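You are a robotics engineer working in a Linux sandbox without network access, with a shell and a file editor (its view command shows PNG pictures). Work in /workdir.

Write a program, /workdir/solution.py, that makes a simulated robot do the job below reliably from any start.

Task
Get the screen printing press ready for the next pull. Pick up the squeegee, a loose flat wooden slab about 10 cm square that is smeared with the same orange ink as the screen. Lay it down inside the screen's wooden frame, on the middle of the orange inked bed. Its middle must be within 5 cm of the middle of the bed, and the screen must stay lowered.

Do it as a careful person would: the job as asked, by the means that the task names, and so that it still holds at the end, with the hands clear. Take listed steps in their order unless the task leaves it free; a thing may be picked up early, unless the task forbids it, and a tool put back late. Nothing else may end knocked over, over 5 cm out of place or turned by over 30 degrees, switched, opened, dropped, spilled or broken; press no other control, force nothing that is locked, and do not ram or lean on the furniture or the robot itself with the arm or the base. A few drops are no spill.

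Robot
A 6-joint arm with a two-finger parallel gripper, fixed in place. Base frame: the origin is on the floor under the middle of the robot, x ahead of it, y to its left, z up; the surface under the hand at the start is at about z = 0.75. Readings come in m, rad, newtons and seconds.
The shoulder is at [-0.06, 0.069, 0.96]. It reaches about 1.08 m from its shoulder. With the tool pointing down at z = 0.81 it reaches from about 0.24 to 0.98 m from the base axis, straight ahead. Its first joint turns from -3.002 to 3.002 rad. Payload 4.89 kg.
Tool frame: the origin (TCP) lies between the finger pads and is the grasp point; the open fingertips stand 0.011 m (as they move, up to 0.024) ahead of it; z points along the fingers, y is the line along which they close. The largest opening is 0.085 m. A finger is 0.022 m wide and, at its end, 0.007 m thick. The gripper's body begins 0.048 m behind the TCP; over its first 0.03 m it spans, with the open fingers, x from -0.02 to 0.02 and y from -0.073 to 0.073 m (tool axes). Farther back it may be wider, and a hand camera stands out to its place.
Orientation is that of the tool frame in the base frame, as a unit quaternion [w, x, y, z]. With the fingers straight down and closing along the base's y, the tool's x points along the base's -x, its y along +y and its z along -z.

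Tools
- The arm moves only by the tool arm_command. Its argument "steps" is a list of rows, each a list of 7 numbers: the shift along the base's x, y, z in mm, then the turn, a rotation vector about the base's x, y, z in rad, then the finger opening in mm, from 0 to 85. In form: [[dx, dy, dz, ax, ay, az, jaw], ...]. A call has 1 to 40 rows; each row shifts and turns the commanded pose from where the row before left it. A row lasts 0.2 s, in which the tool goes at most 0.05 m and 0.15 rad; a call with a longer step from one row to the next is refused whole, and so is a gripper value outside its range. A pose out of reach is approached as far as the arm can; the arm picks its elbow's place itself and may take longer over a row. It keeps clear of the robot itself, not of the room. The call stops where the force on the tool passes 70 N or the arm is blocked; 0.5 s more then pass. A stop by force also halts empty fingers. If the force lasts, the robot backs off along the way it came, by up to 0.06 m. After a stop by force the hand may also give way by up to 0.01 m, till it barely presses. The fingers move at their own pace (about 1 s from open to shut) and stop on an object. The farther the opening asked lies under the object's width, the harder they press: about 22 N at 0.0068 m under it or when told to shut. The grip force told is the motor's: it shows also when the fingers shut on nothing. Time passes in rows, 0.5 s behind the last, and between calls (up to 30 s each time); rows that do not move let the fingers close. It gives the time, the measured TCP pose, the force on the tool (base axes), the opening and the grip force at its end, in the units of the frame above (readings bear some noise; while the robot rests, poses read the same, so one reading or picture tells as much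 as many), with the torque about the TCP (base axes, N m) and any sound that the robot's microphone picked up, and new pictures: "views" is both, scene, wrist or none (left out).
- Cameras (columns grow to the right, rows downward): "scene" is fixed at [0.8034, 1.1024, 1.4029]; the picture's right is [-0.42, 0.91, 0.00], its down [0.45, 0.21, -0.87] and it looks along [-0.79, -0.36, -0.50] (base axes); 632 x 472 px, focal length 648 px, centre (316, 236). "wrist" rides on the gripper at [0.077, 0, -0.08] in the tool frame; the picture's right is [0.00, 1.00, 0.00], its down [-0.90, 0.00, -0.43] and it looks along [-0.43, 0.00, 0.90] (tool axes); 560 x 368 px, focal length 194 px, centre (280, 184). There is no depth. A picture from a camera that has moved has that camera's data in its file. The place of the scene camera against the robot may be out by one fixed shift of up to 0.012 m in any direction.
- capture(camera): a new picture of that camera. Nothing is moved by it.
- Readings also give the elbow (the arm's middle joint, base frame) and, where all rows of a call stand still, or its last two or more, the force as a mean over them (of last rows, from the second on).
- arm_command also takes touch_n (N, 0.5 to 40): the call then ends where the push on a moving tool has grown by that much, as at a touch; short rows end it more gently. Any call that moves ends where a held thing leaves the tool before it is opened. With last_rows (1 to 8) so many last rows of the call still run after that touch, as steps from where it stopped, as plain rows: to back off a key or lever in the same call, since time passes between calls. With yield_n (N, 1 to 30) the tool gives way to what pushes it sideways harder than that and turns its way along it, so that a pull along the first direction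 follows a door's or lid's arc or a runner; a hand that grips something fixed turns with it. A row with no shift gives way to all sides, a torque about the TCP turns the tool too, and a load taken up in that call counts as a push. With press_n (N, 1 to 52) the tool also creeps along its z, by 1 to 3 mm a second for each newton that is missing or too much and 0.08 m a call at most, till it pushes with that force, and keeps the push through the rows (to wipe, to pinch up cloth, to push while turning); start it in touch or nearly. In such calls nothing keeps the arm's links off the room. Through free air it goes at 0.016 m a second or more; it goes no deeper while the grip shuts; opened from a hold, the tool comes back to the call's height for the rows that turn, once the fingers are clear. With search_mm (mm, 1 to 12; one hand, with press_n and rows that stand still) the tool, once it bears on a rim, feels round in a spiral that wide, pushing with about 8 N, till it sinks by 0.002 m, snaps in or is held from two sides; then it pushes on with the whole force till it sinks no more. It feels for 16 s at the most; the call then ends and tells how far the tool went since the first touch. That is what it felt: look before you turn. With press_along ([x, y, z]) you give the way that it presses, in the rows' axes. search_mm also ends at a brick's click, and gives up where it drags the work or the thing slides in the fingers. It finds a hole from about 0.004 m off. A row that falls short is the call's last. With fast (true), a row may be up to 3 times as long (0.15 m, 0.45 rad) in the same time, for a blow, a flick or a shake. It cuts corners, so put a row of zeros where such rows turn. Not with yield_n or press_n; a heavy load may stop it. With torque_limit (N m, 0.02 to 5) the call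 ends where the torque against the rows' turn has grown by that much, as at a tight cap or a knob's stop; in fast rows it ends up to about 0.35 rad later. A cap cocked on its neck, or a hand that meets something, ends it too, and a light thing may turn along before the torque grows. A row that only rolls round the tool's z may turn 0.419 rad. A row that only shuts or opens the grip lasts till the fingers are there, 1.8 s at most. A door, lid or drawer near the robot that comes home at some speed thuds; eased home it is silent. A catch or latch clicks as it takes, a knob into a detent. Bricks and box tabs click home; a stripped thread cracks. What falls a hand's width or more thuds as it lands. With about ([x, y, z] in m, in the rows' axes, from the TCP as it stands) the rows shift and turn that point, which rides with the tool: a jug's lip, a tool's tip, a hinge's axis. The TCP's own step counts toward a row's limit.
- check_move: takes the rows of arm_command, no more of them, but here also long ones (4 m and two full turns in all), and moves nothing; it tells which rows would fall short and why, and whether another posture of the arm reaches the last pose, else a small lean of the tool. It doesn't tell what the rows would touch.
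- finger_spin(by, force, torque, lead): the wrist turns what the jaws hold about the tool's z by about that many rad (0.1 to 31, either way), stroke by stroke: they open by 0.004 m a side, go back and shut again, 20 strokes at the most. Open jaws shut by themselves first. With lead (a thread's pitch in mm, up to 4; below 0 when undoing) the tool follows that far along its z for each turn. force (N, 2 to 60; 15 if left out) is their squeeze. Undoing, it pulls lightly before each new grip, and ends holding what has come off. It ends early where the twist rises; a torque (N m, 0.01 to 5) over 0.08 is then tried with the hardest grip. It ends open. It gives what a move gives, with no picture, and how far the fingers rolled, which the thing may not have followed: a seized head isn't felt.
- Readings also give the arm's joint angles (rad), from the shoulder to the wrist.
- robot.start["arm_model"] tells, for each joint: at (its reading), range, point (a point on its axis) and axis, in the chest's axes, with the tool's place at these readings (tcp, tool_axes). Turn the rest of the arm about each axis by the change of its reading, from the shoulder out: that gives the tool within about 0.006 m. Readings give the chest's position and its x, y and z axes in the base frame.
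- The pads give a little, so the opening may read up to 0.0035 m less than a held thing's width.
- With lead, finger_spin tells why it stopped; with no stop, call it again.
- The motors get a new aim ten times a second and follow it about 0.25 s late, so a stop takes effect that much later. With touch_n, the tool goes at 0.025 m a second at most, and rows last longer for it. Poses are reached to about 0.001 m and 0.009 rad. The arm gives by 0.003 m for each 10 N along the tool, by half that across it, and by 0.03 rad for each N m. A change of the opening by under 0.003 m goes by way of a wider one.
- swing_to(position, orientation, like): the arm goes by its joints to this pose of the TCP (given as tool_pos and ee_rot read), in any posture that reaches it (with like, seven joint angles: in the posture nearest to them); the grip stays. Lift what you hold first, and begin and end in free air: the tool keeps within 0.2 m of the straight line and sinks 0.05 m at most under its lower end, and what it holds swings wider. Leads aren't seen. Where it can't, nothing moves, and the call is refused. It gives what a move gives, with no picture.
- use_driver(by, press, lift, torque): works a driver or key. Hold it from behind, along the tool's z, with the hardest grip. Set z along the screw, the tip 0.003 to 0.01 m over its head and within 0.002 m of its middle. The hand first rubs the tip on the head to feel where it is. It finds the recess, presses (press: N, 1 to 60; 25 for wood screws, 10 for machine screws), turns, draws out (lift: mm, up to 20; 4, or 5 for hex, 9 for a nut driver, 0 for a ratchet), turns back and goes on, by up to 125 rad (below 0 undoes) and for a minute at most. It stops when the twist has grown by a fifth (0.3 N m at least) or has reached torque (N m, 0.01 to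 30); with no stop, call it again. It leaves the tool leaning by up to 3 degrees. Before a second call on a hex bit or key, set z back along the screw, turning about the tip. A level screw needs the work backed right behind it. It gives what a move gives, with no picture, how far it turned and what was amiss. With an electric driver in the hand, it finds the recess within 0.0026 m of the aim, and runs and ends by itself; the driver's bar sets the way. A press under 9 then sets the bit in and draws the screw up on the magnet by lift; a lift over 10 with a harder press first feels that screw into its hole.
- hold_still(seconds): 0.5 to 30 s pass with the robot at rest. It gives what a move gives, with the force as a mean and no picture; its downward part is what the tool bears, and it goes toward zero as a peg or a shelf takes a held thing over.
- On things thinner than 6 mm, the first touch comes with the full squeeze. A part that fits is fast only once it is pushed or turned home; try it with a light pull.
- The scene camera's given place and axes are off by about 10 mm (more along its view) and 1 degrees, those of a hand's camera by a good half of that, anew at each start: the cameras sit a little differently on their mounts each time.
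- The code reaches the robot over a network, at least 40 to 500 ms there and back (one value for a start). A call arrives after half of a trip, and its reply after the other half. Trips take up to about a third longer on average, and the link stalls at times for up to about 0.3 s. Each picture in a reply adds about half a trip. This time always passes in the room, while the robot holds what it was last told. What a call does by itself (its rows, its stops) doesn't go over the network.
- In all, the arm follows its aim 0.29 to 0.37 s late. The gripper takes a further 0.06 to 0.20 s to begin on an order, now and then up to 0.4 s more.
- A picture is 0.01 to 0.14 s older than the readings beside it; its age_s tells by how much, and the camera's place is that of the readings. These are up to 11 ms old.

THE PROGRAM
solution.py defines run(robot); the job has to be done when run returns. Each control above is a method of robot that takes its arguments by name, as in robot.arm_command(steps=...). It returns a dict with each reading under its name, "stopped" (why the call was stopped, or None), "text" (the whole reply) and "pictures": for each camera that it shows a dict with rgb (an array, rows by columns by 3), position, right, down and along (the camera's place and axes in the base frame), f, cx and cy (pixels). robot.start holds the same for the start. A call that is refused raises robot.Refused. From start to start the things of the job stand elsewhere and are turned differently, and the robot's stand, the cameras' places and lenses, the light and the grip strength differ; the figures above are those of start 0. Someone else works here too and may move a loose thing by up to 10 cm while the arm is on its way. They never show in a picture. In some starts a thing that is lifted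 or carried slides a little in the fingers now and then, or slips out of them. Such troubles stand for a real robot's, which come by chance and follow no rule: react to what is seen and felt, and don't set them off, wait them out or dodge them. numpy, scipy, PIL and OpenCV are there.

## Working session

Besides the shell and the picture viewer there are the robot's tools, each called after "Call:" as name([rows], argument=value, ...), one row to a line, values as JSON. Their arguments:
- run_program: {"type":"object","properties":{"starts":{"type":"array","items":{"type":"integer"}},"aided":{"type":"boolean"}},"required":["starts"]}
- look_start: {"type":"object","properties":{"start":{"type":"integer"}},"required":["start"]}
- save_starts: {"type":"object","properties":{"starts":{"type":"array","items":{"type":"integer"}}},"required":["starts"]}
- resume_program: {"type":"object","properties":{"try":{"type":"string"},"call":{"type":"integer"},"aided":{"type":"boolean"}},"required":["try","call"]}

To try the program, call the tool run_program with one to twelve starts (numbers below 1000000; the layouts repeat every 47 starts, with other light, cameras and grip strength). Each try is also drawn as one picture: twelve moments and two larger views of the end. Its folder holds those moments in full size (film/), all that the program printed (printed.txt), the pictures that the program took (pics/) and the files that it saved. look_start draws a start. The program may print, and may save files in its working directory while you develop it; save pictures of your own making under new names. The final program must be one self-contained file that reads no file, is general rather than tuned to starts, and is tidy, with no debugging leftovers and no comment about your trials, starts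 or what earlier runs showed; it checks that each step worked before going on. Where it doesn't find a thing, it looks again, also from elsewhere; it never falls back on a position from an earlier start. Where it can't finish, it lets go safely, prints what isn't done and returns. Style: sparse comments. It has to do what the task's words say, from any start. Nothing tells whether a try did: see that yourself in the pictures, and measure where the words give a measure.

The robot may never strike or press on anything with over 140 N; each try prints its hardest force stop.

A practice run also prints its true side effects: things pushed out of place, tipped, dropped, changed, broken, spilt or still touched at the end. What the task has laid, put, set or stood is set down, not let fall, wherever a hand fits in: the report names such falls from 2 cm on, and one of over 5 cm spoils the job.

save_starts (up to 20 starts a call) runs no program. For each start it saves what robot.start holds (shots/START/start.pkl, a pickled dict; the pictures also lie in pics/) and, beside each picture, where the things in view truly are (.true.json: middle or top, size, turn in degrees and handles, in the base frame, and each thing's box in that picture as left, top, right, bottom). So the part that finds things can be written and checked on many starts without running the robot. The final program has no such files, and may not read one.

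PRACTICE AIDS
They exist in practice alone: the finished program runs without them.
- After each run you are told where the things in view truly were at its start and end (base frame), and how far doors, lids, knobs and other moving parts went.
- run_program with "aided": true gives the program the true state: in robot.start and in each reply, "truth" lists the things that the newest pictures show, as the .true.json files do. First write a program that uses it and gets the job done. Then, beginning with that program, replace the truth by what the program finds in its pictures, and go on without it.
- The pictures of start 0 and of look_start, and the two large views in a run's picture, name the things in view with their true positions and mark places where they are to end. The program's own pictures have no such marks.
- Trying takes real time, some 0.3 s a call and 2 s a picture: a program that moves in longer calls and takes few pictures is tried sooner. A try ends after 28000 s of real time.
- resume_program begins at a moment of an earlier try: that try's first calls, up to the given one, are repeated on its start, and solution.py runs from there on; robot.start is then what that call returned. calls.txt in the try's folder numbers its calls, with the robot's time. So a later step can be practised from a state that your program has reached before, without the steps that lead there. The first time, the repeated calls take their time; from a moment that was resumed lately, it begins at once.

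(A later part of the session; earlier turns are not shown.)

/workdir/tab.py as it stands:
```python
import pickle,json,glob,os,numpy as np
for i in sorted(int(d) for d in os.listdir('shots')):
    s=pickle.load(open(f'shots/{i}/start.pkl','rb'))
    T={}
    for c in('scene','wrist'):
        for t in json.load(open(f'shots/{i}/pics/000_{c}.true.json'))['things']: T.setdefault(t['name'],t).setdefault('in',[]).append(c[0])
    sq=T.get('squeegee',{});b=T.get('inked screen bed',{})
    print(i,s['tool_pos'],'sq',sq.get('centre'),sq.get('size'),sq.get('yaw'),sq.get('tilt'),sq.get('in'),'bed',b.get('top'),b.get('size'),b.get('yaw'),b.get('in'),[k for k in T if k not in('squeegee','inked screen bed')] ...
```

View /workdir/tmp/a.png

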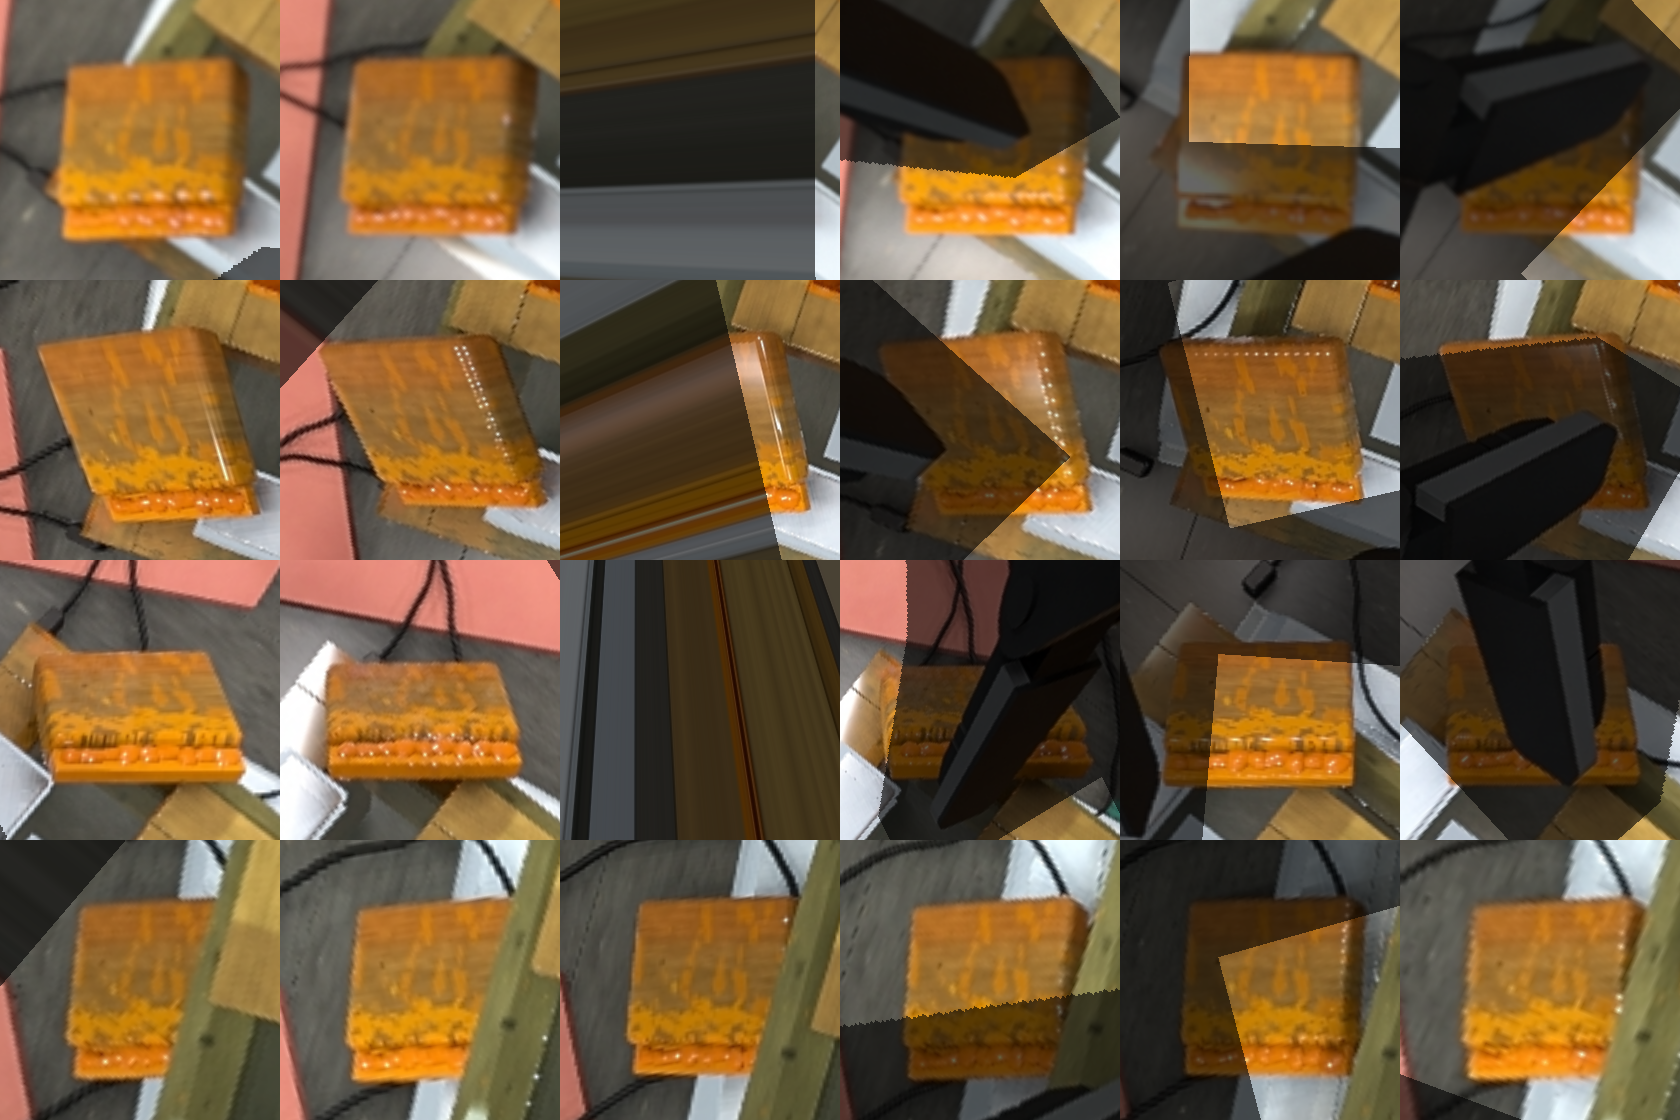

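```bash
cd /workdir; ls dev tmp runs; for f in head dbg kin hand eye; do echo "#### $f"; cat dev/$f.py; done
```

```text
dev:
base.py
dbg.py
e1.py
e2.py
e3.py
eye.py
hand.py
head.py
kin.py
press.py
slab.py

runs:
002_start1
004_start7
005_start11
005_start4
006_start18
006_start4
007_start18
007_start4
008_start0
008_start12
008_start14
008_start16
008_start2
008_start20
008_start21
008_start25
008_start27
008_start3
008_start6
008_start8

tmp:
a.png
c1.png
c2.png
lib.py
mounts.pkl
s.png
smears.txt
t1.py
t10.py
t11.py
t12.py
t13.py
t2.py
t3.py
t4.py
t5.py
t6.py
t7.py
t8.py
t9.py
w.png
#### head
import cv2
import numpy as np
from scipy import fft
from scipy.optimize import least_squares, minimize
from scipy.spatial.transform import Rotation

UP = np.array([0.0, 0.0, 1.0])


def unit(v):
    return v / np.linalg.norm(v)


def heading(angle):
    return np.array([np.cos(angle), np.sin(angle), 0.0])


def turn(rotvec):
    return cv2.Rodrigues(np.asarray(rotvec, float))[0]


def rotvec(R):
    return Rotation.from_matrix(R).as_rotvec()


def tool_pose(reply):
    w, x, y, z = reply["ee_rot"]
    return np.array(reply["tool_pos"], float), Rotation.from_quat([x, y, z, w]).as_matrix()


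#### dbg
import pickle
LOG=[]
np.set_printoptions(precision=4,suppress=True,linewidth=200)
def savelog(robot): pickle.dump([robot.start]+LOG,open('log.pkl','wb'))
def truth(robot,name='squeegee'):
    for o in ([robot.start]+LOG)[::-1]:
        for t in o.get('truth') or []:
            if t['name']==name: return t
#### kin
class Arm:
    """Closed-form kinematics of the six joints (elbow up, wrist unflipped)."""

    def __init__(self, start):
        model = start["arm_model"]
        chest = np.array(start["chest position"])
        used = [0, 1, 3, 4, 5, 6]
        pts = np.array(model["point"])[used] + chest
        axes = np.array(model["axis"])[used]
        self.limits = np.array(model["range"])[used]
        self.base = np.array([*pts[0][:2], pts[1][2]])
        n, tcp = axes[1], np.array(model["tcp"]) + chest
        self.upper = np.linalg.norm(np.cross(pts[2] - pts[1], n))
        self.fore = np.linalg.norm(np.cross(pts[3] - pts[2], n))
        self.side = (pts[4] - self.base) @ n
        self.wrist = abs((pts[5] - pts[4]) @ axes[4])
        self.hand = (tcp - pts[4]) @ axes[5]

    def pose(self, q):
        u, n = heading(q[0]), heading(q[0] + np.pi / 2)
        link = lambda pitch: np.sin(pitch) * u + np.cos(pitch) * UP
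        a = link(q[1] + q[2] - q[3] + np.pi / 2)
        z = turn(-a * (q[4] - np.pi / 2)) @ np.cross(n, a)
        x = turn(z * q[5]) @ -a
        p = (self.base + self.upper * link(q[1]) + self.fore * link(q[1] + q[2])
             + self.side * n + self.wrist * a + self.hand * z)
        return p, np.column_stack([x, np.cross(z, x), z])

    def joints(self, p, R, bend=0.25):
        """Joint angles for a tool pose, or None if it needs a straighter elbow or passes a limit."""
        x, z = R[:, 0], R[:, 2]
        w = p - self.hand * z - self.base
        radius = np.hypot(w[0], w[1])
        if radius < 2 * self.side:
            return None
        q0 = np.arctan2(w[1], w[0]) - np.arcsin(self.side / radius)
        u, n = heading(q0), heading(q0 + np.pi / 2)
        a = unit(np.cross(z, n))
        r, h = (w - self.wrist * a) @ u, (w - self.wrist * a)[2]
        c = (r * r + h * h - self.upper ** 2 - self.fore ** 2) / (2 * self.upper * self.fore)
        if abs(c) > np.cos(bend):
            return None
        q2 = np.arccos(c)
        q1 = np.arctan2(r, h) - np.arctan2(self.fore * np.sin(q2), self.upper + self.fore * c)
        q3 = q1 + q2 + np.pi / 2 - np.arctan2(a @ u, a[2])
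        q4 = np.arccos(np.clip(z @ n, -1, 1))
        q5 = np.arctan2(np.cross(-a, x) @ z, -a @ x)
        q = np.array([q0, q1, q2, q3, q4, q5])
        return q if np.all((q > self.limits[:, 0] + 0.03) & (q < self.limits[:, 1] - 0.03)) else None
#### hand


def leaning(azimuth, lean):
    """Tool axes with the fingers leaning toward an azimuth, closing level, the camera on the upper side."""
    out = heading(azimuth)
    z = np.sin(lean) * out - np.cos(lean) * UP
    x = np.cos(lean) * out + np.sin(lean) * UP
    return np.column_stack([x, np.cross(z, x), z])


class Hand:
    """Keeps the commanded pose and turns paths into rows."""

    def __init__(self, robot):
        self.robot, self.arm = robot, Arm(robot.start)
        self.reply = robot.start
        self.p, self.R = tool_pose(self.reply)
        self.jaw = 85.0

    def follow(self, poses, rest=1, views="none", **options):
        rows, p, R = [], self.p, self.R
        for p1, R1 in poses:
            rows.append([*map(float, (p1 - p) * 1000), *map(float, rotvec(R1 @ R.T)), self.jaw])
            p, R = p1, R1
        rows += [[0.0] * 6 + [self.jaw]] * rest
        while rows:
            part, rows = rows[:40], rows[40:]
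            shown = {} if rows or views == "none" else {"views": views}
            self.reply = self.robot.arm_command(steps=part, **shown, **options)
            LOG.append(self.reply)
            if self.reply["stopped"]:
                break
        at, axes = tool_pose(self.reply)
        arrived = (not self.reply["stopped"] and np.linalg.norm(at - p) < 0.006
                   and np.linalg.norm(rotvec(axes @ R.T)) < 0.04)
        self.p, self.R = (p, R) if arrived else (at, axes)
        return arrived

    def line(self, p, R=None, step=0.03, **options):
        R = self.R if R is None else R
        w = rotvec(R @ self.R.T)
        n = max(1, int(np.ceil(max(np.linalg.norm(p - self.p) / step, np.linalg.norm(w) / 0.1))))
        return self.follow([(self.p + (p - self.p) * k / n, turn(w * k / n) @ self.R)
                            for k in range(1, n + 1)], **options)

    def angles(self):
        q = self.arm.joints(self.p, self.R, bend=0.0)
        return np.array(self.reply["joint angles"])[[0, 1, 3, 4, 5, 6]] if q is None else q

    def sweep(self, q0, q1, step=0.035):
        """Tool poses along the straight way in joint space."""
        fine = [self.arm.pose(q0 + (q1 - q0) * t) for t in np.linspace(0, 1, 13)]
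        size = max(max(np.linalg.norm(b[0] - a[0]) / step, np.linalg.norm(rotvec(b[1] @ a[1].T)) / 0.13)
                   for a, b in zip(fine, fine[1:]))
        n = max(1, int(np.ceil(12 * size)))
        return [self.arm.pose(q0 + (q1 - q0) * k / n) for k in range(1, n + 1)]

    def travel(self, p, R, **options):
        q = self.arm.joints(p, R, bend=0.0)
        return q is not None and self.follow(self.sweep(self.angles(), q), **options)

    def grip(self, jaw, **options):
        self.jaw = float(jaw)
        self.follow([], rest=2, **options)
        return self.reply["finger_gap"]
#### eye


# Half of what the open gripper hides in a wrist picture, in focal lengths from its centre.
FINGER_OUTLINE = [(-1.6, 1.1), (-1.6, 0.72), (-0.95, 0.42), (-0.55, 0.12), (-0.27, 0.12), (-0.27, 0.68)]


class View:
    """One picture with its camera; `mount` corrects the camera's place and axes."""

    def __init__(self, picture, mount=np.zeros(6), fingers=False):
        self.rgb, self.f = picture["rgb"], picture["f"]
        self.centre = np.array([picture["cx"], picture["cy"]]) - 0.5
        self.given = (np.array(picture["position"], float), Rotation.from_matrix(
            np.column_stack([picture["right"], picture["down"], picture["along"]])).as_matrix())
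        self.clear = np.ones(self.rgb.shape[:2], np.uint8)
        if fingers:
            outline = np.array(FINGER_OUTLINE + [(-u, v) for u, v in FINGER_OUTLINE[::-1]])
            cv2.fillPoly(self.clear, [np.int32(outline * self.f + self.centre)], 0)
        self.colour = self.rgb.astype(np.float32) / 255
        self.features = None
        self.correct(mount)

    def correct(self, mount):
        p, R = self.given
        self.p, self.R = p + R @ mount[:3], R @ turn(mount[3:])

    def rays(self, pixels):
        d = np.column_stack([(pixels - self.centre) / self.f, np.ones(len(pixels))])
        return d / np.linalg.norm(d, axis=1, keepdims=True) @ self.R.T

    def project(self, points):
        c = (points - self.p) @ self.R
        return c[..., :2] / np.maximum(c[..., 2:], 1e-3) * self.f + self.centre

    def rectify(self, origin, across, down, size):
        """The colours on a plane grid, and which of them are seen."""
        K = np.array([[self.f, 0, self.centre[0]], [0, self.f, self.centre[1]], [0, 0, 1]])
        H = K @ self.R.T @ np.column_stack([across, down, origin - self.p])
        seen = cv2.warpPerspective(self.clear, H, size, flags=cv2.INTER_NEAREST | cv2.WARP_INVERSE_MAP)
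        colour = cv2.warpPerspective(self.colour, H, size, flags=cv2.INTER_LINEAR | cv2.WARP_INVERSE_MAP,
                                     borderMode=cv2.BORDER_REPLICATE)
        return colour, seen > 0

    def keypoints(self):
        if self.features is None:
            sift = cv2.SIFT_create(contrastThreshold=0.015, enable_precise_upscale=True)
            keys, codes = sift.detectAndCompute(cv2.cvtColor(self.rgb, cv2.COLOR_RGB2GRAY), self.clear)
            self.features = np.array([k.pt for k in keys]), codes
        return self.features


def calibrate(views):
    """The wrist camera's mount error: the one that makes the rays to matched spots meet."""
    def misses(a, b, in_a, in_b):
        ra, rb, base = a.rays(in_a), b.rays(in_b), b.p - a.p
        na, nb = np.cross(base, ra), np.cross(base, rb)
        return (na * rb).sum(1) / np.sqrt((na ** 2 + nb ** 2).sum(1)) * a.f

    pairs = []
    for i, a in enumerate(views):
        for b in views[:i]:
            (ka, ca), (kb, cb) = a.keypoints(), b.keypoints()
            good = [m for m, n in cv2.BFMatcher().knnMatch(ca, cb, k=2) if m.distance < 0.75 * n.distance]
            if good:
                in_a, in_b = ka[[m.queryIdx for m in good]], kb[[m.trainIdx for m in good]]
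                near = abs(misses(a, b, in_a, in_b)) < 12
                pairs.append((a, b, in_a[near], in_b[near]))

    def residuals(mount):
        for v in views:
            v.correct(mount)
        return np.concatenate([misses(*pair) for pair in pairs] + [mount * 30])

    mount = least_squares(residuals, np.zeros(6), loss="soft_l1").x
    mount = least_squares(residuals, mount, loss="cauchy", f_scale=0.3).x
    residuals(mount)
    return mount
```

```bash
cd /workdir; for f in slab press e2 e3; do echo "#### $f"; cat dev/$f.py; done; echo; cat tmp/lib.py; cat tmp/t8.py; cat mont.py
```

```text
#### slab


# The squeegee's own axes: origin amid the handle's upper face, y toward the blade, z up.
LENGTH, HANDLE, BLADE, THICK, STEP = 0.094, 0.076, 0.015, 0.018, 0.006
# How thickly that face is smeared with ink, 2 mm to a digit, the blade's side last.
SMEARS = np.float32([list(row) for row in """
1222222222222322222233222222223333322122222
2222222222223333223344333233334454332234432
2333333332333333223455433222234565533345432
2333333333333333333466433222234666643345432
2233333333333333333466533333334666653345433
2233333333333333333466533332234556654344333
2222233333333333333456543332233334554444333
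3222223333333333333456643333333333455433333
3322222222222222223456643333333323466433322
4422112222222222223335542222222222355322222
5421111111111222224333432222222222344222111
5421111111111111124422221122211222233221111
5421111111111111123321111112111232111111111
5421111111111111233211111122111342111111111
5421111111111111343111111122111232111111111
5421000000111111343111111233111232111111111
5531000001111111233111111243111221111111111
5531000011111012232100001244211221100000000
5531000012111013442100001354212443210000000
4531000012211113552000001354212555310000000
3321000001212224542000001455312455410000000
1210000001113434541000001455311355420000000
0100000000013433431100001355311355420000000
0010000000002222442221111243211245520110000
0111111110000111343443321122100135421122111
1232111221000001234566654211100145411244433
4443212221111011123677886322222356311355555
6544433322111111134578997545555675312455566
7666775333334443356778888778888887644555556
6889997566555556788888888889999999876676556
6889998788787656899988776788988888877887677
6767899877899777899877765456777754577887787
7645899864578888998766665335788632467876677
7656899852345678876544455656787434666755577
6678887642223467764432456777765346766655557
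""".split()])
FACE_CELL = 0.001
FACE = cv2.warpAffine(SMEARS, np.eye(2, 3) * 2, (2 * SMEARS.shape[1] - 1, 2 * SMEARS.shape[0] - 1),
                      flags=cv2.INTER_CUBIC, borderMode=cv2.BORDER_REPLICATE)
FACE_MIDDLE = (np.array(FACE.shape[::-1]) - 1) / 2


class Slab:
    """A pose of the squeegee."""

    def __init__(self, p, R):
        self.p, self.R = p, R
        self.middle = p + R @ [0, BLADE / 2, -THICK / 2]
        self.tilt = np.arccos(np.clip(R[2, 2], -1, 1))

    def moved(self, x):
        return Slab(self.p + self.R @ x[:3], self.R @ turn(x[3:]))


def face(view, slab):
    """The inkiness of the handle's face in one view, and a weight that leaves out glare and fingers."""
    ex, ey, ez = slab.R.T
    corner = slab.p - FACE_CELL * (FACE_MIDDLE[0] * ex + FACE_MIDDLE[1] * ey)
    colour, seen = view.rectify(corner, ex * FACE_CELL, ey * FACE_CELL, FACE.shape[::-1])
    facing = unit(view.p - slab.p) @ ez > 0.35 and (slab.p - view.p) @ view.R[:, 2] > 0.05
    glare = np.clip((0.7 - colour[..., 2]) / 0.25, 0, 1) * (seen & facing)
    return colour[..., 0] - colour[..., 2], np.float32(glare)


def detail(image, weight, blur):
    """Weighted band-pass of a patch, at unit power."""
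    fine, coarse = (cv2.GaussianBlur(image * weight, (0, 0), s) / (cv2.GaussianBlur(weight, (0, 0), s) + 1e-4)
                    for s in (blur, 2 + 2 * blur))
    passed = (fine - coarse) * weight
    return passed / np.sqrt((passed ** 2).sum() + 1e-6)


def likeness(view, slab):
    """How well a view shows the smears at this pose, up to 1; None if it can't tell."""
    image, weight = face(view, slab)
    if weight.mean() < 0.5:
        return None
    return float((detail(image, weight, 1.2) * detail(FACE, weight, 1.2)).sum())


def refine(views, slab, blurs=(3.0, 1.8, 1.0)):
    """Gauss-Newton fit of the pose to the smears in these views, coarse to fine."""
    for blur in blurs:
        used = [(v, w, detail(FACE, w, blur)) for v in views for w in [face(v, slab)[1]] if w.mean() > 0.4]
        if not used:
            break

        def residuals(pose):
            return np.concatenate([(detail(face(v, pose)[0], w, blur) - ink).ravel() * w.mean() for v, w, ink in used])

        steps = np.array([0.0004, 0.0004, 0.001, 0.03, 0.03, 0.01]) * blur
        r = residuals(slab)
        for _ in range(6):
            J = np.column_stack([residuals(slab.moved(d / 2)) - residuals(slab.moved(-d / 2)) for d in np.diag(steps)])
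            move = np.clip(np.linalg.solve(J.T @ J + 1e-4 * np.eye(6), -J.T @ r), -3, 3)
            r, slab = min(((residuals(s), s) for s in (slab.moved(move * steps * k) for k in (0, 1, 2))),
                          key=lambda tried: tried[0] @ tried[0])
            if abs(move).max() < 0.1:
                break
    return slab


def candidates(view, centre, heights, count=6):
    """Level poses at which one view roughly shows the smears, best first."""
    cell, n = 0.003, 256
    grid = np.float32(np.stack(np.meshgrid(*[np.fft.fftfreq(n, 1 / n) * cell] * 2), -1))
    yaws = np.radians(np.arange(0, 360, 7.5))
    pattern = detail(FACE, np.ones_like(FACE), 2.5)
    kernels = [cv2.remap(pattern, np.float32(grid @ turn(UP * yaw)[:2, :2] / FACE_CELL + FACE_MIDDLE), None,
                         cv2.INTER_LINEAR) for yaw in yaws]
    spectra = np.conj(fft.rfft2(np.float32([k / np.linalg.norm(k) for k in kernels])))
    disc = np.float32(np.linalg.norm(np.indices((27, 27)) - 13, axis=0) < 13)
    found = []
    for z in heights:
        origin = np.array([centre[0] - cell * n / 2, centre[1] - cell * n / 2, z])
        colour, seen = view.rectify(origin, heading(0) * cell, heading(np.pi / 2) * cell, (n, n))
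        ink = colour[..., 0] - colour[..., 2]
        passed = np.clip(cv2.GaussianBlur(ink, (0, 0), 0.7) - cv2.GaussianBlur(ink, (0, 0), 2.4), -0.07, 0.07) * seen
        scores = fft.irfft2(spectra * fft.rfft2(passed))
        best = scores.max(0) / np.sqrt(cv2.filter2D(passed ** 2, -1, disc) + 0.02)
        best *= cv2.filter2D(np.float32(seen & (ink > 0.15)), -1, disc / disc.sum()) > 0.6
        for i, j in np.argwhere((best == cv2.dilate(best, np.ones((9, 9)))) & (best > 0.3)):
            found.append((best[i, j], Slab(origin + [j * cell, i * cell, 0], turn(UP * yaws[scores[:, i, j].argmax()]))))
    picked = []
    for _, slab in sorted(found, key=lambda f: -f[0]):
        if all(np.linalg.norm(view.project(slab.p) - view.project(s.p)) > 10 or slab.R[:, 0] @ s.R[:, 0] < 0.9
               for s in picked):
            picked.append(slab)
            if len(picked) == count:
                break
    return picked
#### press


# The press's own axes: origin amid the bed, y along it toward the hinges, z up.
OPENING, RAIL, WALL = np.array([0.098, 0.143]), 0.031, 0.034
BED_HEIGHT = 0.084


def inkiness(colour):
    red = colour[..., 0] + 0.03
    return np.clip((colour[..., 0] - colour[..., 1]) / red, 0, 1) * np.clip((colour[..., 0] - colour[..., 2]) / red, 0, 1) ** 2


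def find_frame(views, guess, away):
    """Middle of the bed and the frame's turn, from the rim where ink gives way to wood; None if not seen."""
    cell, n = 0.004, 140
    origin = guess + [-cell * n / 2, -cell * n / 2, WALL]
    layers = [v.rectify(origin, heading(0) * cell, heading(np.pi / 2) * cell, (n, n)) for v in views]
    ink = np.float32(sum(inkiness(c) * m for c, m in layers) / np.maximum(sum(m * 1.0 for _, m in layers), 1))
    grid = np.stack(np.meshgrid(*[np.arange(-56, 57) * cell] * 2), -1)
    best = (-1, None)
    for yaw in away - np.pi / 2 + np.radians(np.arange(-90, 90, 3)):
        out = np.maximum(abs(grid @ heading(yaw)[:2]) - OPENING[0], abs(grid @ heading(yaw + np.pi / 2)[:2]) - OPENING[1])
        inner, rail = (out < 0) & (out > -0.02), (out > 0) & (out < 0.02)
        score = cv2.filter2D(ink, -1, inner / inner.sum() - rail / rail.sum(), borderType=cv2.BORDER_CONSTANT)
        i, j = np.unravel_index(score.argmax(), score.shape)
        if score[i, j] > best[0]:
            best = score[i, j], np.array([origin[0] + j * cell, origin[1] + i * cell, origin[2], yaw])

    t = np.linspace(-0.9, 0.9, 40)
    rim = np.vstack([np.column_stack(side) for s in (-1, 1) for side in
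                     ((s + 0 * t, t, 0 * t), (t, s + 0 * t, 0 * t))]) * [*OPENING, 0]
    outward = np.repeat([[-1, 0, 0], [0, -1, 0], [1, 0, 0], [0, 1, 0]], len(t), 0)
    inks = [np.dstack([inkiness(v.colour), v.clear]).astype(np.float32) for v in views]

    def contrast(x, reach):
        offsets = np.array([-1, -0.5, 0.5, 1])[:, None, None] * reach
        points = x[:3] + (rim + outward * offsets) @ turn(UP * x[3]).T
        steps = []
        for v, image in zip(views, inks):
            s = cv2.remap(image, v.project(points).astype(np.float32), None, cv2.INTER_LINEAR)
            steps.append((s[:2, :, 0].mean(0) - s[2:, :, 0].mean(0))[s[..., 1].min(0) > 0.99])
        steps = np.concatenate(steps)
        return steps.sum() / max(len(steps), len(rim))

    x = best[1]
    for reach in (0.008, 0.003):
        simplex = x + np.vstack([np.zeros(4), np.diag([reach, reach, reach, 6 * reach])])
        x = minimize(lambda y: -contrast(y, reach), x, method="Nelder-Mead",
                     options={"initial_simplex": simplex, "xatol": 2e-4, "fatol": 1e-4}).x
    print('frame',best[0],contrast(x,0.005))
    return (x[:3] - WALL * UP, x[3]) if contrast(x, 0.005) > 0.08 else None
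#### e2
def ray_hits(pc,u,v,z):
    d=pc['along']+np.outer((u-pc['cx'])/pc['f'],pc['right'])+np.outer((v-pc['cy'])/pc['f'],pc['down'])
    return pc['position']+d*((z-pc['position'][2])/d[:,2])[:,None]
def rough(pc):
    hsv=cv2.cvtColor(pc['rgb'],cv2.COLOR_RGB2HSV)
    m=cv2.inRange(hsv,(7,200,110),(23,255,255));m=cv2.morphologyEx(m,cv2.MORPH_OPEN,np.ones((3,3)));m=cv2.morphologyEx(m,cv2.MORPH_CLOSE,np.ones((9,9)))
    n,lab,st,_=cv2.connectedComponentsWithStats(m);k=1+st[1:,4].argmax();v,u=np.nonzero(lab==k)
    return np.median(ray_hits(pc,u,v,0.84),0)
CAM=np.array([0.077,0,-0.08])
def view_pose(arm,target,az,lean,height):
    R=leaning(az,lean)
    aim=R@unit(np.array([-0.17,0,1.]))
    for h in np.arange(height,0.12,-0.01):
      for back in np.arange(0,0.12,0.01):
        c=target+aim*h/aim[2]-back*unit((target-arm.base)*[1,1,0]);p=c-R@CAM
        if arm.joints(p,R,0.3) is not None: return p,R
def run(robot):
    h=Hand(robot);A=h.arm
    b=rough(robot.start['pictures']['scene']);rad=np.arctan2(b[1]-A.base[1],b[0]-A.base[0]);u=heading(rad)
    t=b-0.10*u
    first=True
    for az,lean,ht in [(-25,38,0.28),(-65,30,0.28),(-120,8,0.29),(120,8,0.29),(60,30,0.28),(15,30,0.28)]:
        p,R=view_pose(A,t,rad+np.radians(az),np.radians(lean),ht)
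        if first:
            q=h.angles();q1=q.copy();q1[0]=A.joints(p,R)[0];h.follow(h.sweep(q,q1),rest=0);first=False
        ok=h.travel(p,R,views='wrist',rest=2)
        print(int(ok),h.reply['time'],truth(robot)['centre'],end=';')
    savelog(robot)
#### e3
def tip_ahead(gap): 
    return 0.011+np.sqrt(0.0568**2-(gap/2-0.0055)**2)-0.04304
def rep(h,robot,s):
    o=h.robot.capture(camera='wrist');LOG.append(o);t=truth(robot);r=h.reply
    print(s,np.array(r['tool_pos']),'F',r['force'],r['ft_torque'],'gap',r['finger_gap'],'|',t['centre'],t['yaw'],t['tilt'],(r['stopped'] or '')[:30])
def run(robot):
    h=Hand(robot);A=h.arm;t=truth(robot);c=np.array(t['centre']);ex=heading(np.radians(t['yaw']));ey=np.cross(UP,ex)
    rad=np.arctan2(c[1]-A.base[1],c[0]-A.base[0])
    R=leaning(rad+np.radians(2),np.radians(35));top=c-0.0075*ey+UP*0.009
    p=top-tip_ahead(.07)*R[:,2]+0.011*R[:,0]
    q=h.angles();q1=q.copy();q1[0]=A.joints(p,R)[0];h.follow(h.sweep(q,q1),rest=0)
    h.jaw=70.;h.travel(p+UP*0.08,R);h.line(p+UP*0.01)
    h.line(p-UP*0.01,step=0.002,touch_n=3)
    N=12;P=dict(press_n=N,press_along=[0,0,-1])
    h.follow([],rest=5,**P);rep(h,robot,'press')
    for k in range(2):
        out=np.cross(h.R[:,1],-UP);out=unit(h.R[:,2]*[1,1,0])
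        tau=np.array(h.reply['ft_torque'])@out
        h.follow([(h.p,turn(out*tau*0.03)@h.R)],rest=3,**P);rep(h,robot,'bal')
    def twist(deg,shift):
        p0,R0=h.p,h.R;n=abs(deg)//2;piv=p0+tip_ahead(.07)*R0[:,2]-0.011*R0[:,0]
        h.follow([(piv+np.array(shift)*k/n+turn(UP*np.radians(deg)*k/n)@(p0-piv),turn(UP*np.radians(deg)*k/n)@R0) for k in range(1,n+1)],**P);rep(h,robot,f'turn {deg} {shift}')
    twist(24,[0,0,0]);twist(-24,[0,0,0]);
    twist(24,[0,0.02,0]);twist(-24,[0,-0.02,0])
    h.line(h.p+UP*0.05,views='both');rep(h,robot,'up')
    savelog(robot)

for f in ('head','dbg','kin','hand','eye','slab','press'): exec(open(f'dev/{f}.py').read())
import sys,time,json,glob,os
def load(run):
    L=pickle.load(open(f'runs/{run}/log.pkl','rb'))
    V=[]
    for o in L[1:]:
        if 'wrist' in (o.get('pictures') or {}):
            v=View(o['pictures']['wrist'],fingers=True);v.o=o;V.append(v)
    T={}
    for o in L:
        for t in o.get('truth') or []:T[t['name']]=t
    return L,V,T
def show(name,im,s=1):
    im=np.nan_to_num(im)
    if im.dtype!=np.uint8: im=(np.clip(im,0,1)*255).astype(np.uint8)
    if im.ndim==3: im=im[...,::-1]
    cv2.imwrite(f'tmp/{name}.png',cv2.resize(im,None,fx=s,fy=s,interpolation=cv2.INTER_CUBIC))
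exec(open('tmp/lib.py').read())
D=pickle.load(open('tmp/mounts.pkl','rb'))
for run in D:
    L,V,T=load(run);out=[];t0=time.time();fp=0
    for v in V:
        v.correct(D[run]);t=[x for x in v.o['truth'] if x['name']=='squeegee'] or [T['squeegee']];t=t[0];c=np.array(t['centre'])
        C=candidates(v,np.array(T['inked screen bed']['top'])+[0.05,-0.15,0],np.arange(0.765,0.91,0.02))
        r='-'
        for k,s in enumerate(C):
            s=refine([v],s);l=likeness(v,s) or 0;e=np.linalg.norm(s.middle-c)
            if e<0.03 and abs((np.degrees(np.arctan2(s.R[1,0],s.R[0,0]))-t['yaw']+180)%360-180)<15:
                if r=='-':r=f'#{k} {l:.2f} {e*1000:.0f}mm {np.degrees(s.tilt):.0f}'
            else: fp=max(fp,l)
        out.append(r)
    print(run,t['tilt'],' | '.join(out),'fp %.2f'%fp,'%.1fs'%((time.time()-t0)/len(V)))
import sys,cv2,numpy as np
def mont(files,out,cols,scale=1.0):
    ims=[cv2.imread(f) for f in files]
    h=max(i.shape[0] for i in ims);w=max(i.shape[1] for i in ims)
    rows=(len(ims)+cols-1)//cols
    M=np.zeros((rows*h,cols*w,3),np.uint8)
    for k,(f,i) in enumerate(zip(files,ims)):
        cv2.putText(i,f[-40:],(3,12),0,0.45,(255,255,255),1)
        M[k//cols*h:k//cols*h+i.shape[0],k%cols*w:k%cols*w+i.shape[1]]=i
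    cv2.imwrite(out,cv2.resize(M,None,fx=scale,fy=scale,interpolation=cv2.INTER_AREA if scale<1 else cv2.INTER_CUBIC))
if __name__=='__main__': mont(sys.argv[4:],sys.argv[1],int(sys.argv[2]),float(sys.argv[3]))
```

```bash
cd /workdir; python3 tab.py; python3 mont.py tmp/a.png 3 1.0 $(ls runs/008_start3/pics/*wrist.png | tail -6)
```

```text
0 [0.1889, 0.4945, 1.1658] sq [0.213, 0.888, 0.877] [0.094, 0.091, 0.018] 124.0 0 ['s', 'w'] bed [0.093, 1.056, 0.834] [0.18, 0.27] 0.0 ['s', 'w'] [] [0.8034 1.1024 1.4029] 194.5
1 [0.3112, 0.3423, 1.1699] sq [0.215, 0.862, 0.877] [0.094, 0.091, 0.018] -171.0 0 ['s', 'w'] bed [0.093, 1.006, 0.834] [0.18, 0.27] 0.0 ['s', 'w'] ['jar lid'] [-0.4562  0.292   1.4525] 194.5
2 [-0.2355, 0.4508, 1.1642] sq [0.322, 0.892, 0.877] [0.094, 0.091, 0.018] -135.0 0 ['s', 'w'] bed [0.193, 1.006, 0.834] [0.18, 0.27] 0.0 ['s', 'w'] ['cloth scrap', 'flowered cloth'] [0.1511 1.4718 1.6179] 194.5
3 [0.4128, 0.4826, 1.0947] sq [0.266, 0.76, 0.847] [0.094, 0.091, 0.018] 146.0 8 ['s', 'w'] bed [0.143, 1.006, 0.834] [0.18, 0.27] 0.0 ['s', 'w'] ['jar lid', 'bottle cap', 'pigment jar', 'cord offcut', 'power lead', 'rubber band', 'foam mat', 'lead connector', 'cardboard disc'] [0.892  0.7647 1.46  ] 194.5
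4 [0.4251, 0.3607, 1.0561] sq [0.232, 0.979, 0.843] [0.094, 0.091, 0.018] -21.0 0 ['s', 'w'] bed [0.193, 1.056, 0.834] [0.18, 0.27] 0.0 ['s', 'w'] ['rubber band', 'jar lid', 'cord offcut', 'pigment jar', 'bottle cap', 'masking tape wad', 'power lead', 'cardboard disc', 'cardboard sheet'] [0.7205 1.2871 1.5267] 194.5
5 [0.1255, 0.4528, 1.1495] sq [0.253, 0.858, 0.877] [0.094, 0.091, 0.018] -13.0 0 ['s', 'w'] bed [0.193, 1.006, 0.834] [0.18, 0.27] 0.0 ['s', 'w'] ['plastic sleeve', 'sleeve block'] [-0.06    1.2343  1.6437] 194.5
6 [0.449, 0.4015, 1.1128] sq [0.271, 0.777, 0.857] [0.094, 0.091, 0.018] 161.0 21 ['s', 'w'] bed [0.143, 1.006, 0.834] [0.18, 0.27] 0.0 ['s', 'w'] ['jar lid', 'bottle cap', 'rubber band', 'cord offcut', 'pigment jar', 'power lead', 'small bottle', 'ink bottle'] [0.7428 1.3202 1.4305] 194.5
7 [0.1558, 0.4468, 1.1181] sq [0.256, 0.846, 0.877] [0.094, 0.091, 0.018] 31.0 0 ['s', 'w'] bed [0.143, 1.006, 0.834] [0.18, 0.27] 0.0 ['s', 'w'] ['plastic sleeve', 'sleeve block'] [0.7191 1.1189 1.5305] 194.5
8 [0.3213, 0.343, 1.1027] sq [0.131, 0.975, 0.843] [0.094, 0.091, 0.018] -65.0 0 ['s', 'w'] bed [0.143, 1.056, 0.834] [0.18, 0.27] 0.0 ['s', 'w'] ['rubber band', 'jar lid', 'cord offcut'] [-0.4021  1.2712  1.4103] 194.5
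9 [0.3564, 0.4737, 1.1178] sq [0.179, 0.9, 0.877] [0.094, 0.091, 0.018] -159.0 0 ['s', 'w'] bed [0.143, 1.056, 0.834] [0.18, 0.27] 0.0 ['s', 'w'] ['jar lid', 'cord offcut', 'pigment jar', 'bottle cap', 'power lead'] [-0.4828  1.371   1.7979] 194.5
10 [-0.1438, 0.4662, 1.1106] sq [0.241, 0.832, 0.877] [0.094, 0.091, 0.018] 43.0 0 ['s', 'w'] bed [0.143, 1.006, 0.834] [0.18, 0.27] 0.0 ['s', 'w'] ['foam offcut', 'flowered cloth', 'cloth scrap'] [0.4271 1.2074 1.6601] 194.5
11 [0.2998, 0.3682, 1.0443] sq [0.343, 0.817, 0.771] [0.094, 0.091, 0.018] 164.0 11 ['s', 'w'] bed [0.093, 1.006, 0.834] [0.18, 0.27] 0.0 ['s', 'w'] ['rubber band', 'jar lid', 'cord offcut', 'pigment jar', 'power lead', 'bottle cap', 'cardboard disc', 'small bottle', 'masking tape wad'] [0.66   1.1031 1.5532] 194.5
12 [0.3674, 0.2954, 1.042] sq [0.115, 0.916, 0.86] [0.094, 0.091, 0.018] 120.0 21 ['s', 'w'] bed [0.093, 1.006, 0.834] [0.18, 0.27] 0.0 ['s', 'w'] ['rubber band', 'jar lid', 'cord offcut', 'pigment jar', 'bottle cap', 'masking tape wad', 'cardboard sheet', 'cardboard disc'] [0.0549 1.2986 1.6426] 194.5
13 [0.0336, 0.4538, 1.1099] sq [0.281, 0.845, 0.877] [0.094, 0.091, 0.018] 84.0 0 ['s', 'w'] bed [0.193, 1.006, 0.834] [0.18, 0.27] 0.0 ['s', 'w'] ['foam offcut', 'flowered cloth', 'plastic sleeve', 'sleeve block'] [0.4575 1.4024 1.49  ] 194.5
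14 [0.4987, 0.3802, 1.0603] sq [0.373, 0.823, 0.772] [0.094, 0.091, 0.018] 174.0 1 ['s', 'w'] bed [0.143, 1.006, 0.834] [0.18, 0.27] 0.0 ['s', 'w'] ['jar lid', 'bottle cap', 'rubber band', 'cord offcut', 'pigment jar', 'masking tape wad', 'ink bottle', 'small bottle', 'cardboard disc'] [0.6114 1.4579 1.3655] 194.5
15 [-0.3118, 0.4716, 1.1238] sq [0.264, 0.914, 0.877] [0.094, 0.091, 0.018] 23.0 0 ['s', 'w'] bed [0.143, 1.056, 0.834] [0.18, 0.27] 0.0 ['s', 'w'] ['cloth scrap', 'flowered cloth', 'foam offcut'] [0.1449 1.4362 1.6834] 194.5
16 [0.2992, 0.4544, 1.0472] sq [0.13, 0.971, 0.857] [0.094, 0.091, 0.018] -22.0 21 ['s', 'w'] bed [0.143, 1.056, 0.834] [0.18, 0.27] 0.0 ['s', 'w'] ['rubber band', 'jar lid', 'cord offcut', 'pigment jar', 'power lead', 'lead connector', 'foam mat', 'plastic sleeve', 'sleeve block', 'bottle cap'] [0.0458 1.3697 1.5877] 194.5
17 [0.2405, 0.4249, 1.0837] sq [0.223, 0.771, 0.846] [0.094, 0.091, 0.018] 170.0 8 ['s', 'w'] bed [0.093, 1.006, 0.834] [0.18, 0.27] 0.0 ['s', 'w'] ['jar lid', 'rubber band', 'cord offcut', 'pigment jar', 'power lead', 'lead connector', 'plastic sleeve', 'sleeve block'] [0.4834 1.3453 1.4765] 194.5
18 [-0.2166, 0.4219, 1.1334] sq [0.246, 0.946, 0.877] [0.094, 0.091, 0.018] -176.0 0 ['s', 'w'] bed [0.143, 1.056, 0.834] [0.18, 0.27] 0.0 ['s', 'w'] ['cloth scrap', 'flowered cloth', 'foam offcut'] [0.0929 1.4319 1.6557] 194.5
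19 [0.1453, 0.4925, 1.0701] sq [0.174, 0.974, 0.843] [0.094, 0.091, 0.018] -67.0 0 ['s', 'w'] bed [0.143, 1.056, 0.834] [0.18, 0.27] 0.0 ['s', 'w'] ['plastic sleeve', 'sleeve block'] [0.4618 1.3962 1.4989] 194.5
20 [0.2326, 0.3918, 1.1156] sq [0.184, 0.909, 0.843] [0.094, 0.091, 0.018] -179.0 0 ['s', 'w'] bed [0.143, 1.006, 0.834] [0.18, 0.27] 0.0 ['s', 'w'] [] [-0.3638  1.2869  1.4114] 194.5
21 [0.4453, -0.1435, 1.0716] sq [0.853, -0.083, 0.877] [0.094, 0.091, 0.018] 25.0 0 ['s', 'w'] bed [1.006, -0.043, 0.834] [0.18, 0.27] -90.0 ['s', 'w'] ['plastic sleeve', 'sleeve block', 'lead connector', 'jar lid', 'cord offcut', 'rubber band', 'power lead', 'pigment jar'] [1.2461 0.3925 1.5322] 194.5
22 [-0.2519, 0.4333, 1.0834] sq [0.253, 0.879, 0.877] [0.094, 0.091, 0.018] -77.0 0 ['s', 'w'] bed [0.143, 1.006, 0.834] [0.18, 0.27] 0.0 ['s', 'w'] ['cloth scrap', 'flowered cloth', 'foam offcut'] [0.5949 1.1344 1.5859] 194.5
23 [-0.3035, 0.4481, 1.0694] sq [0.113, 0.966, 0.86] [0.094, 0.091, 0.018] 38.0 18 ['s', 'w'] bed [0.093, 1.056, 0.834] [0.18, 0.27] 0.0 ['s', 'w'] ['cloth scrap', 'flowered cloth', 'foam offcut'] [0.0917 1.3523 1.6832] 194.5
24 [0.2826, 0.4327, 1.0828] sq [0.232, 0.769, 0.844] [0.094, 0.091, 0.018] -170.0 8 ['s', 'w'] bed [0.093, 1.006, 0.834] [0.18, 0.27] 0.0 ['s', 'w'] ['jar lid', 'rubber band', 'cord offcut', 'pigment jar', 'power lead', 'lead connector', 'bottle cap', 'foam mat', 'plastic sleeve', 'cardboard disc'] [0.5878 1.1026 1.598 ] 194.5
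25 [0.201, 0.4415, 1.1179] sq [0.152, 0.943, 0.843] [0.094, 0.091, 0.018] -39.0 0 ['s', 'w'] bed [0.143, 1.006, 0.834] [0.18, 0.27] 0.0 ['s', 'w'] ['plastic sleeve', 'sleeve block'] [0.5506 1.2136 1.5595] 194.5
26 [-0.0671, 0.5565, 1.1232] sq [0.252, 0.905, 0.877] [0.094, 0.091, 0.018] -32.0 0 ['s', 'w'] bed [0.143, 1.006, 0.834] [0.18, 0.27] 0.0 ['s', 'w'] ['foam offcut', 'plastic sleeve', 'sleeve block', 'flowered cloth'] [0.3402 1.4227 1.5076] 194.5
27 [0.0124, 0.6349, 1.0535] sq [0.286, 0.789, 0.856] [0.094, 0.091, 0.018] 52.0 23 ['s', 'w'] bed [0.143, 1.006, 0.834] [0.18, 0.27] 0.0 ['s', 'w'] ['plastic sleeve', 'sleeve block', 'foam offcut', 'flowered cloth'] [0.161  1.2837 1.6052] 194.5
28 [0.0972, 0.578, 1.123] sq [0.202, 0.978, 0.843] [0.094, 0.091, 0.018] 56.0 0 ['s', 'w'] bed [0.193, 1.056, 0.834] [0.18, 0.27] 0.0 ['s', 'w'] ['plastic sleeve', 'sleeve block', 'foam offcut'] [0.4578 1.6504 1.7775] 194.5
29 [-0.1463, 0.5055, 1.1002] sq [0.276, 0.762, 0.845] [0.094, 0.091, 0.018] -136.0 8 ['s', 'w'] bed [0.143, 1.006, 0.834] [0.18, 0.27] 0.0 ['s', 'w'] ['foam offcut', 'flowered cloth', 'cloth scrap', 'plastic sleeve', 'sleeve block'] [0.6636 1.3467 1.8912] 194.5
```

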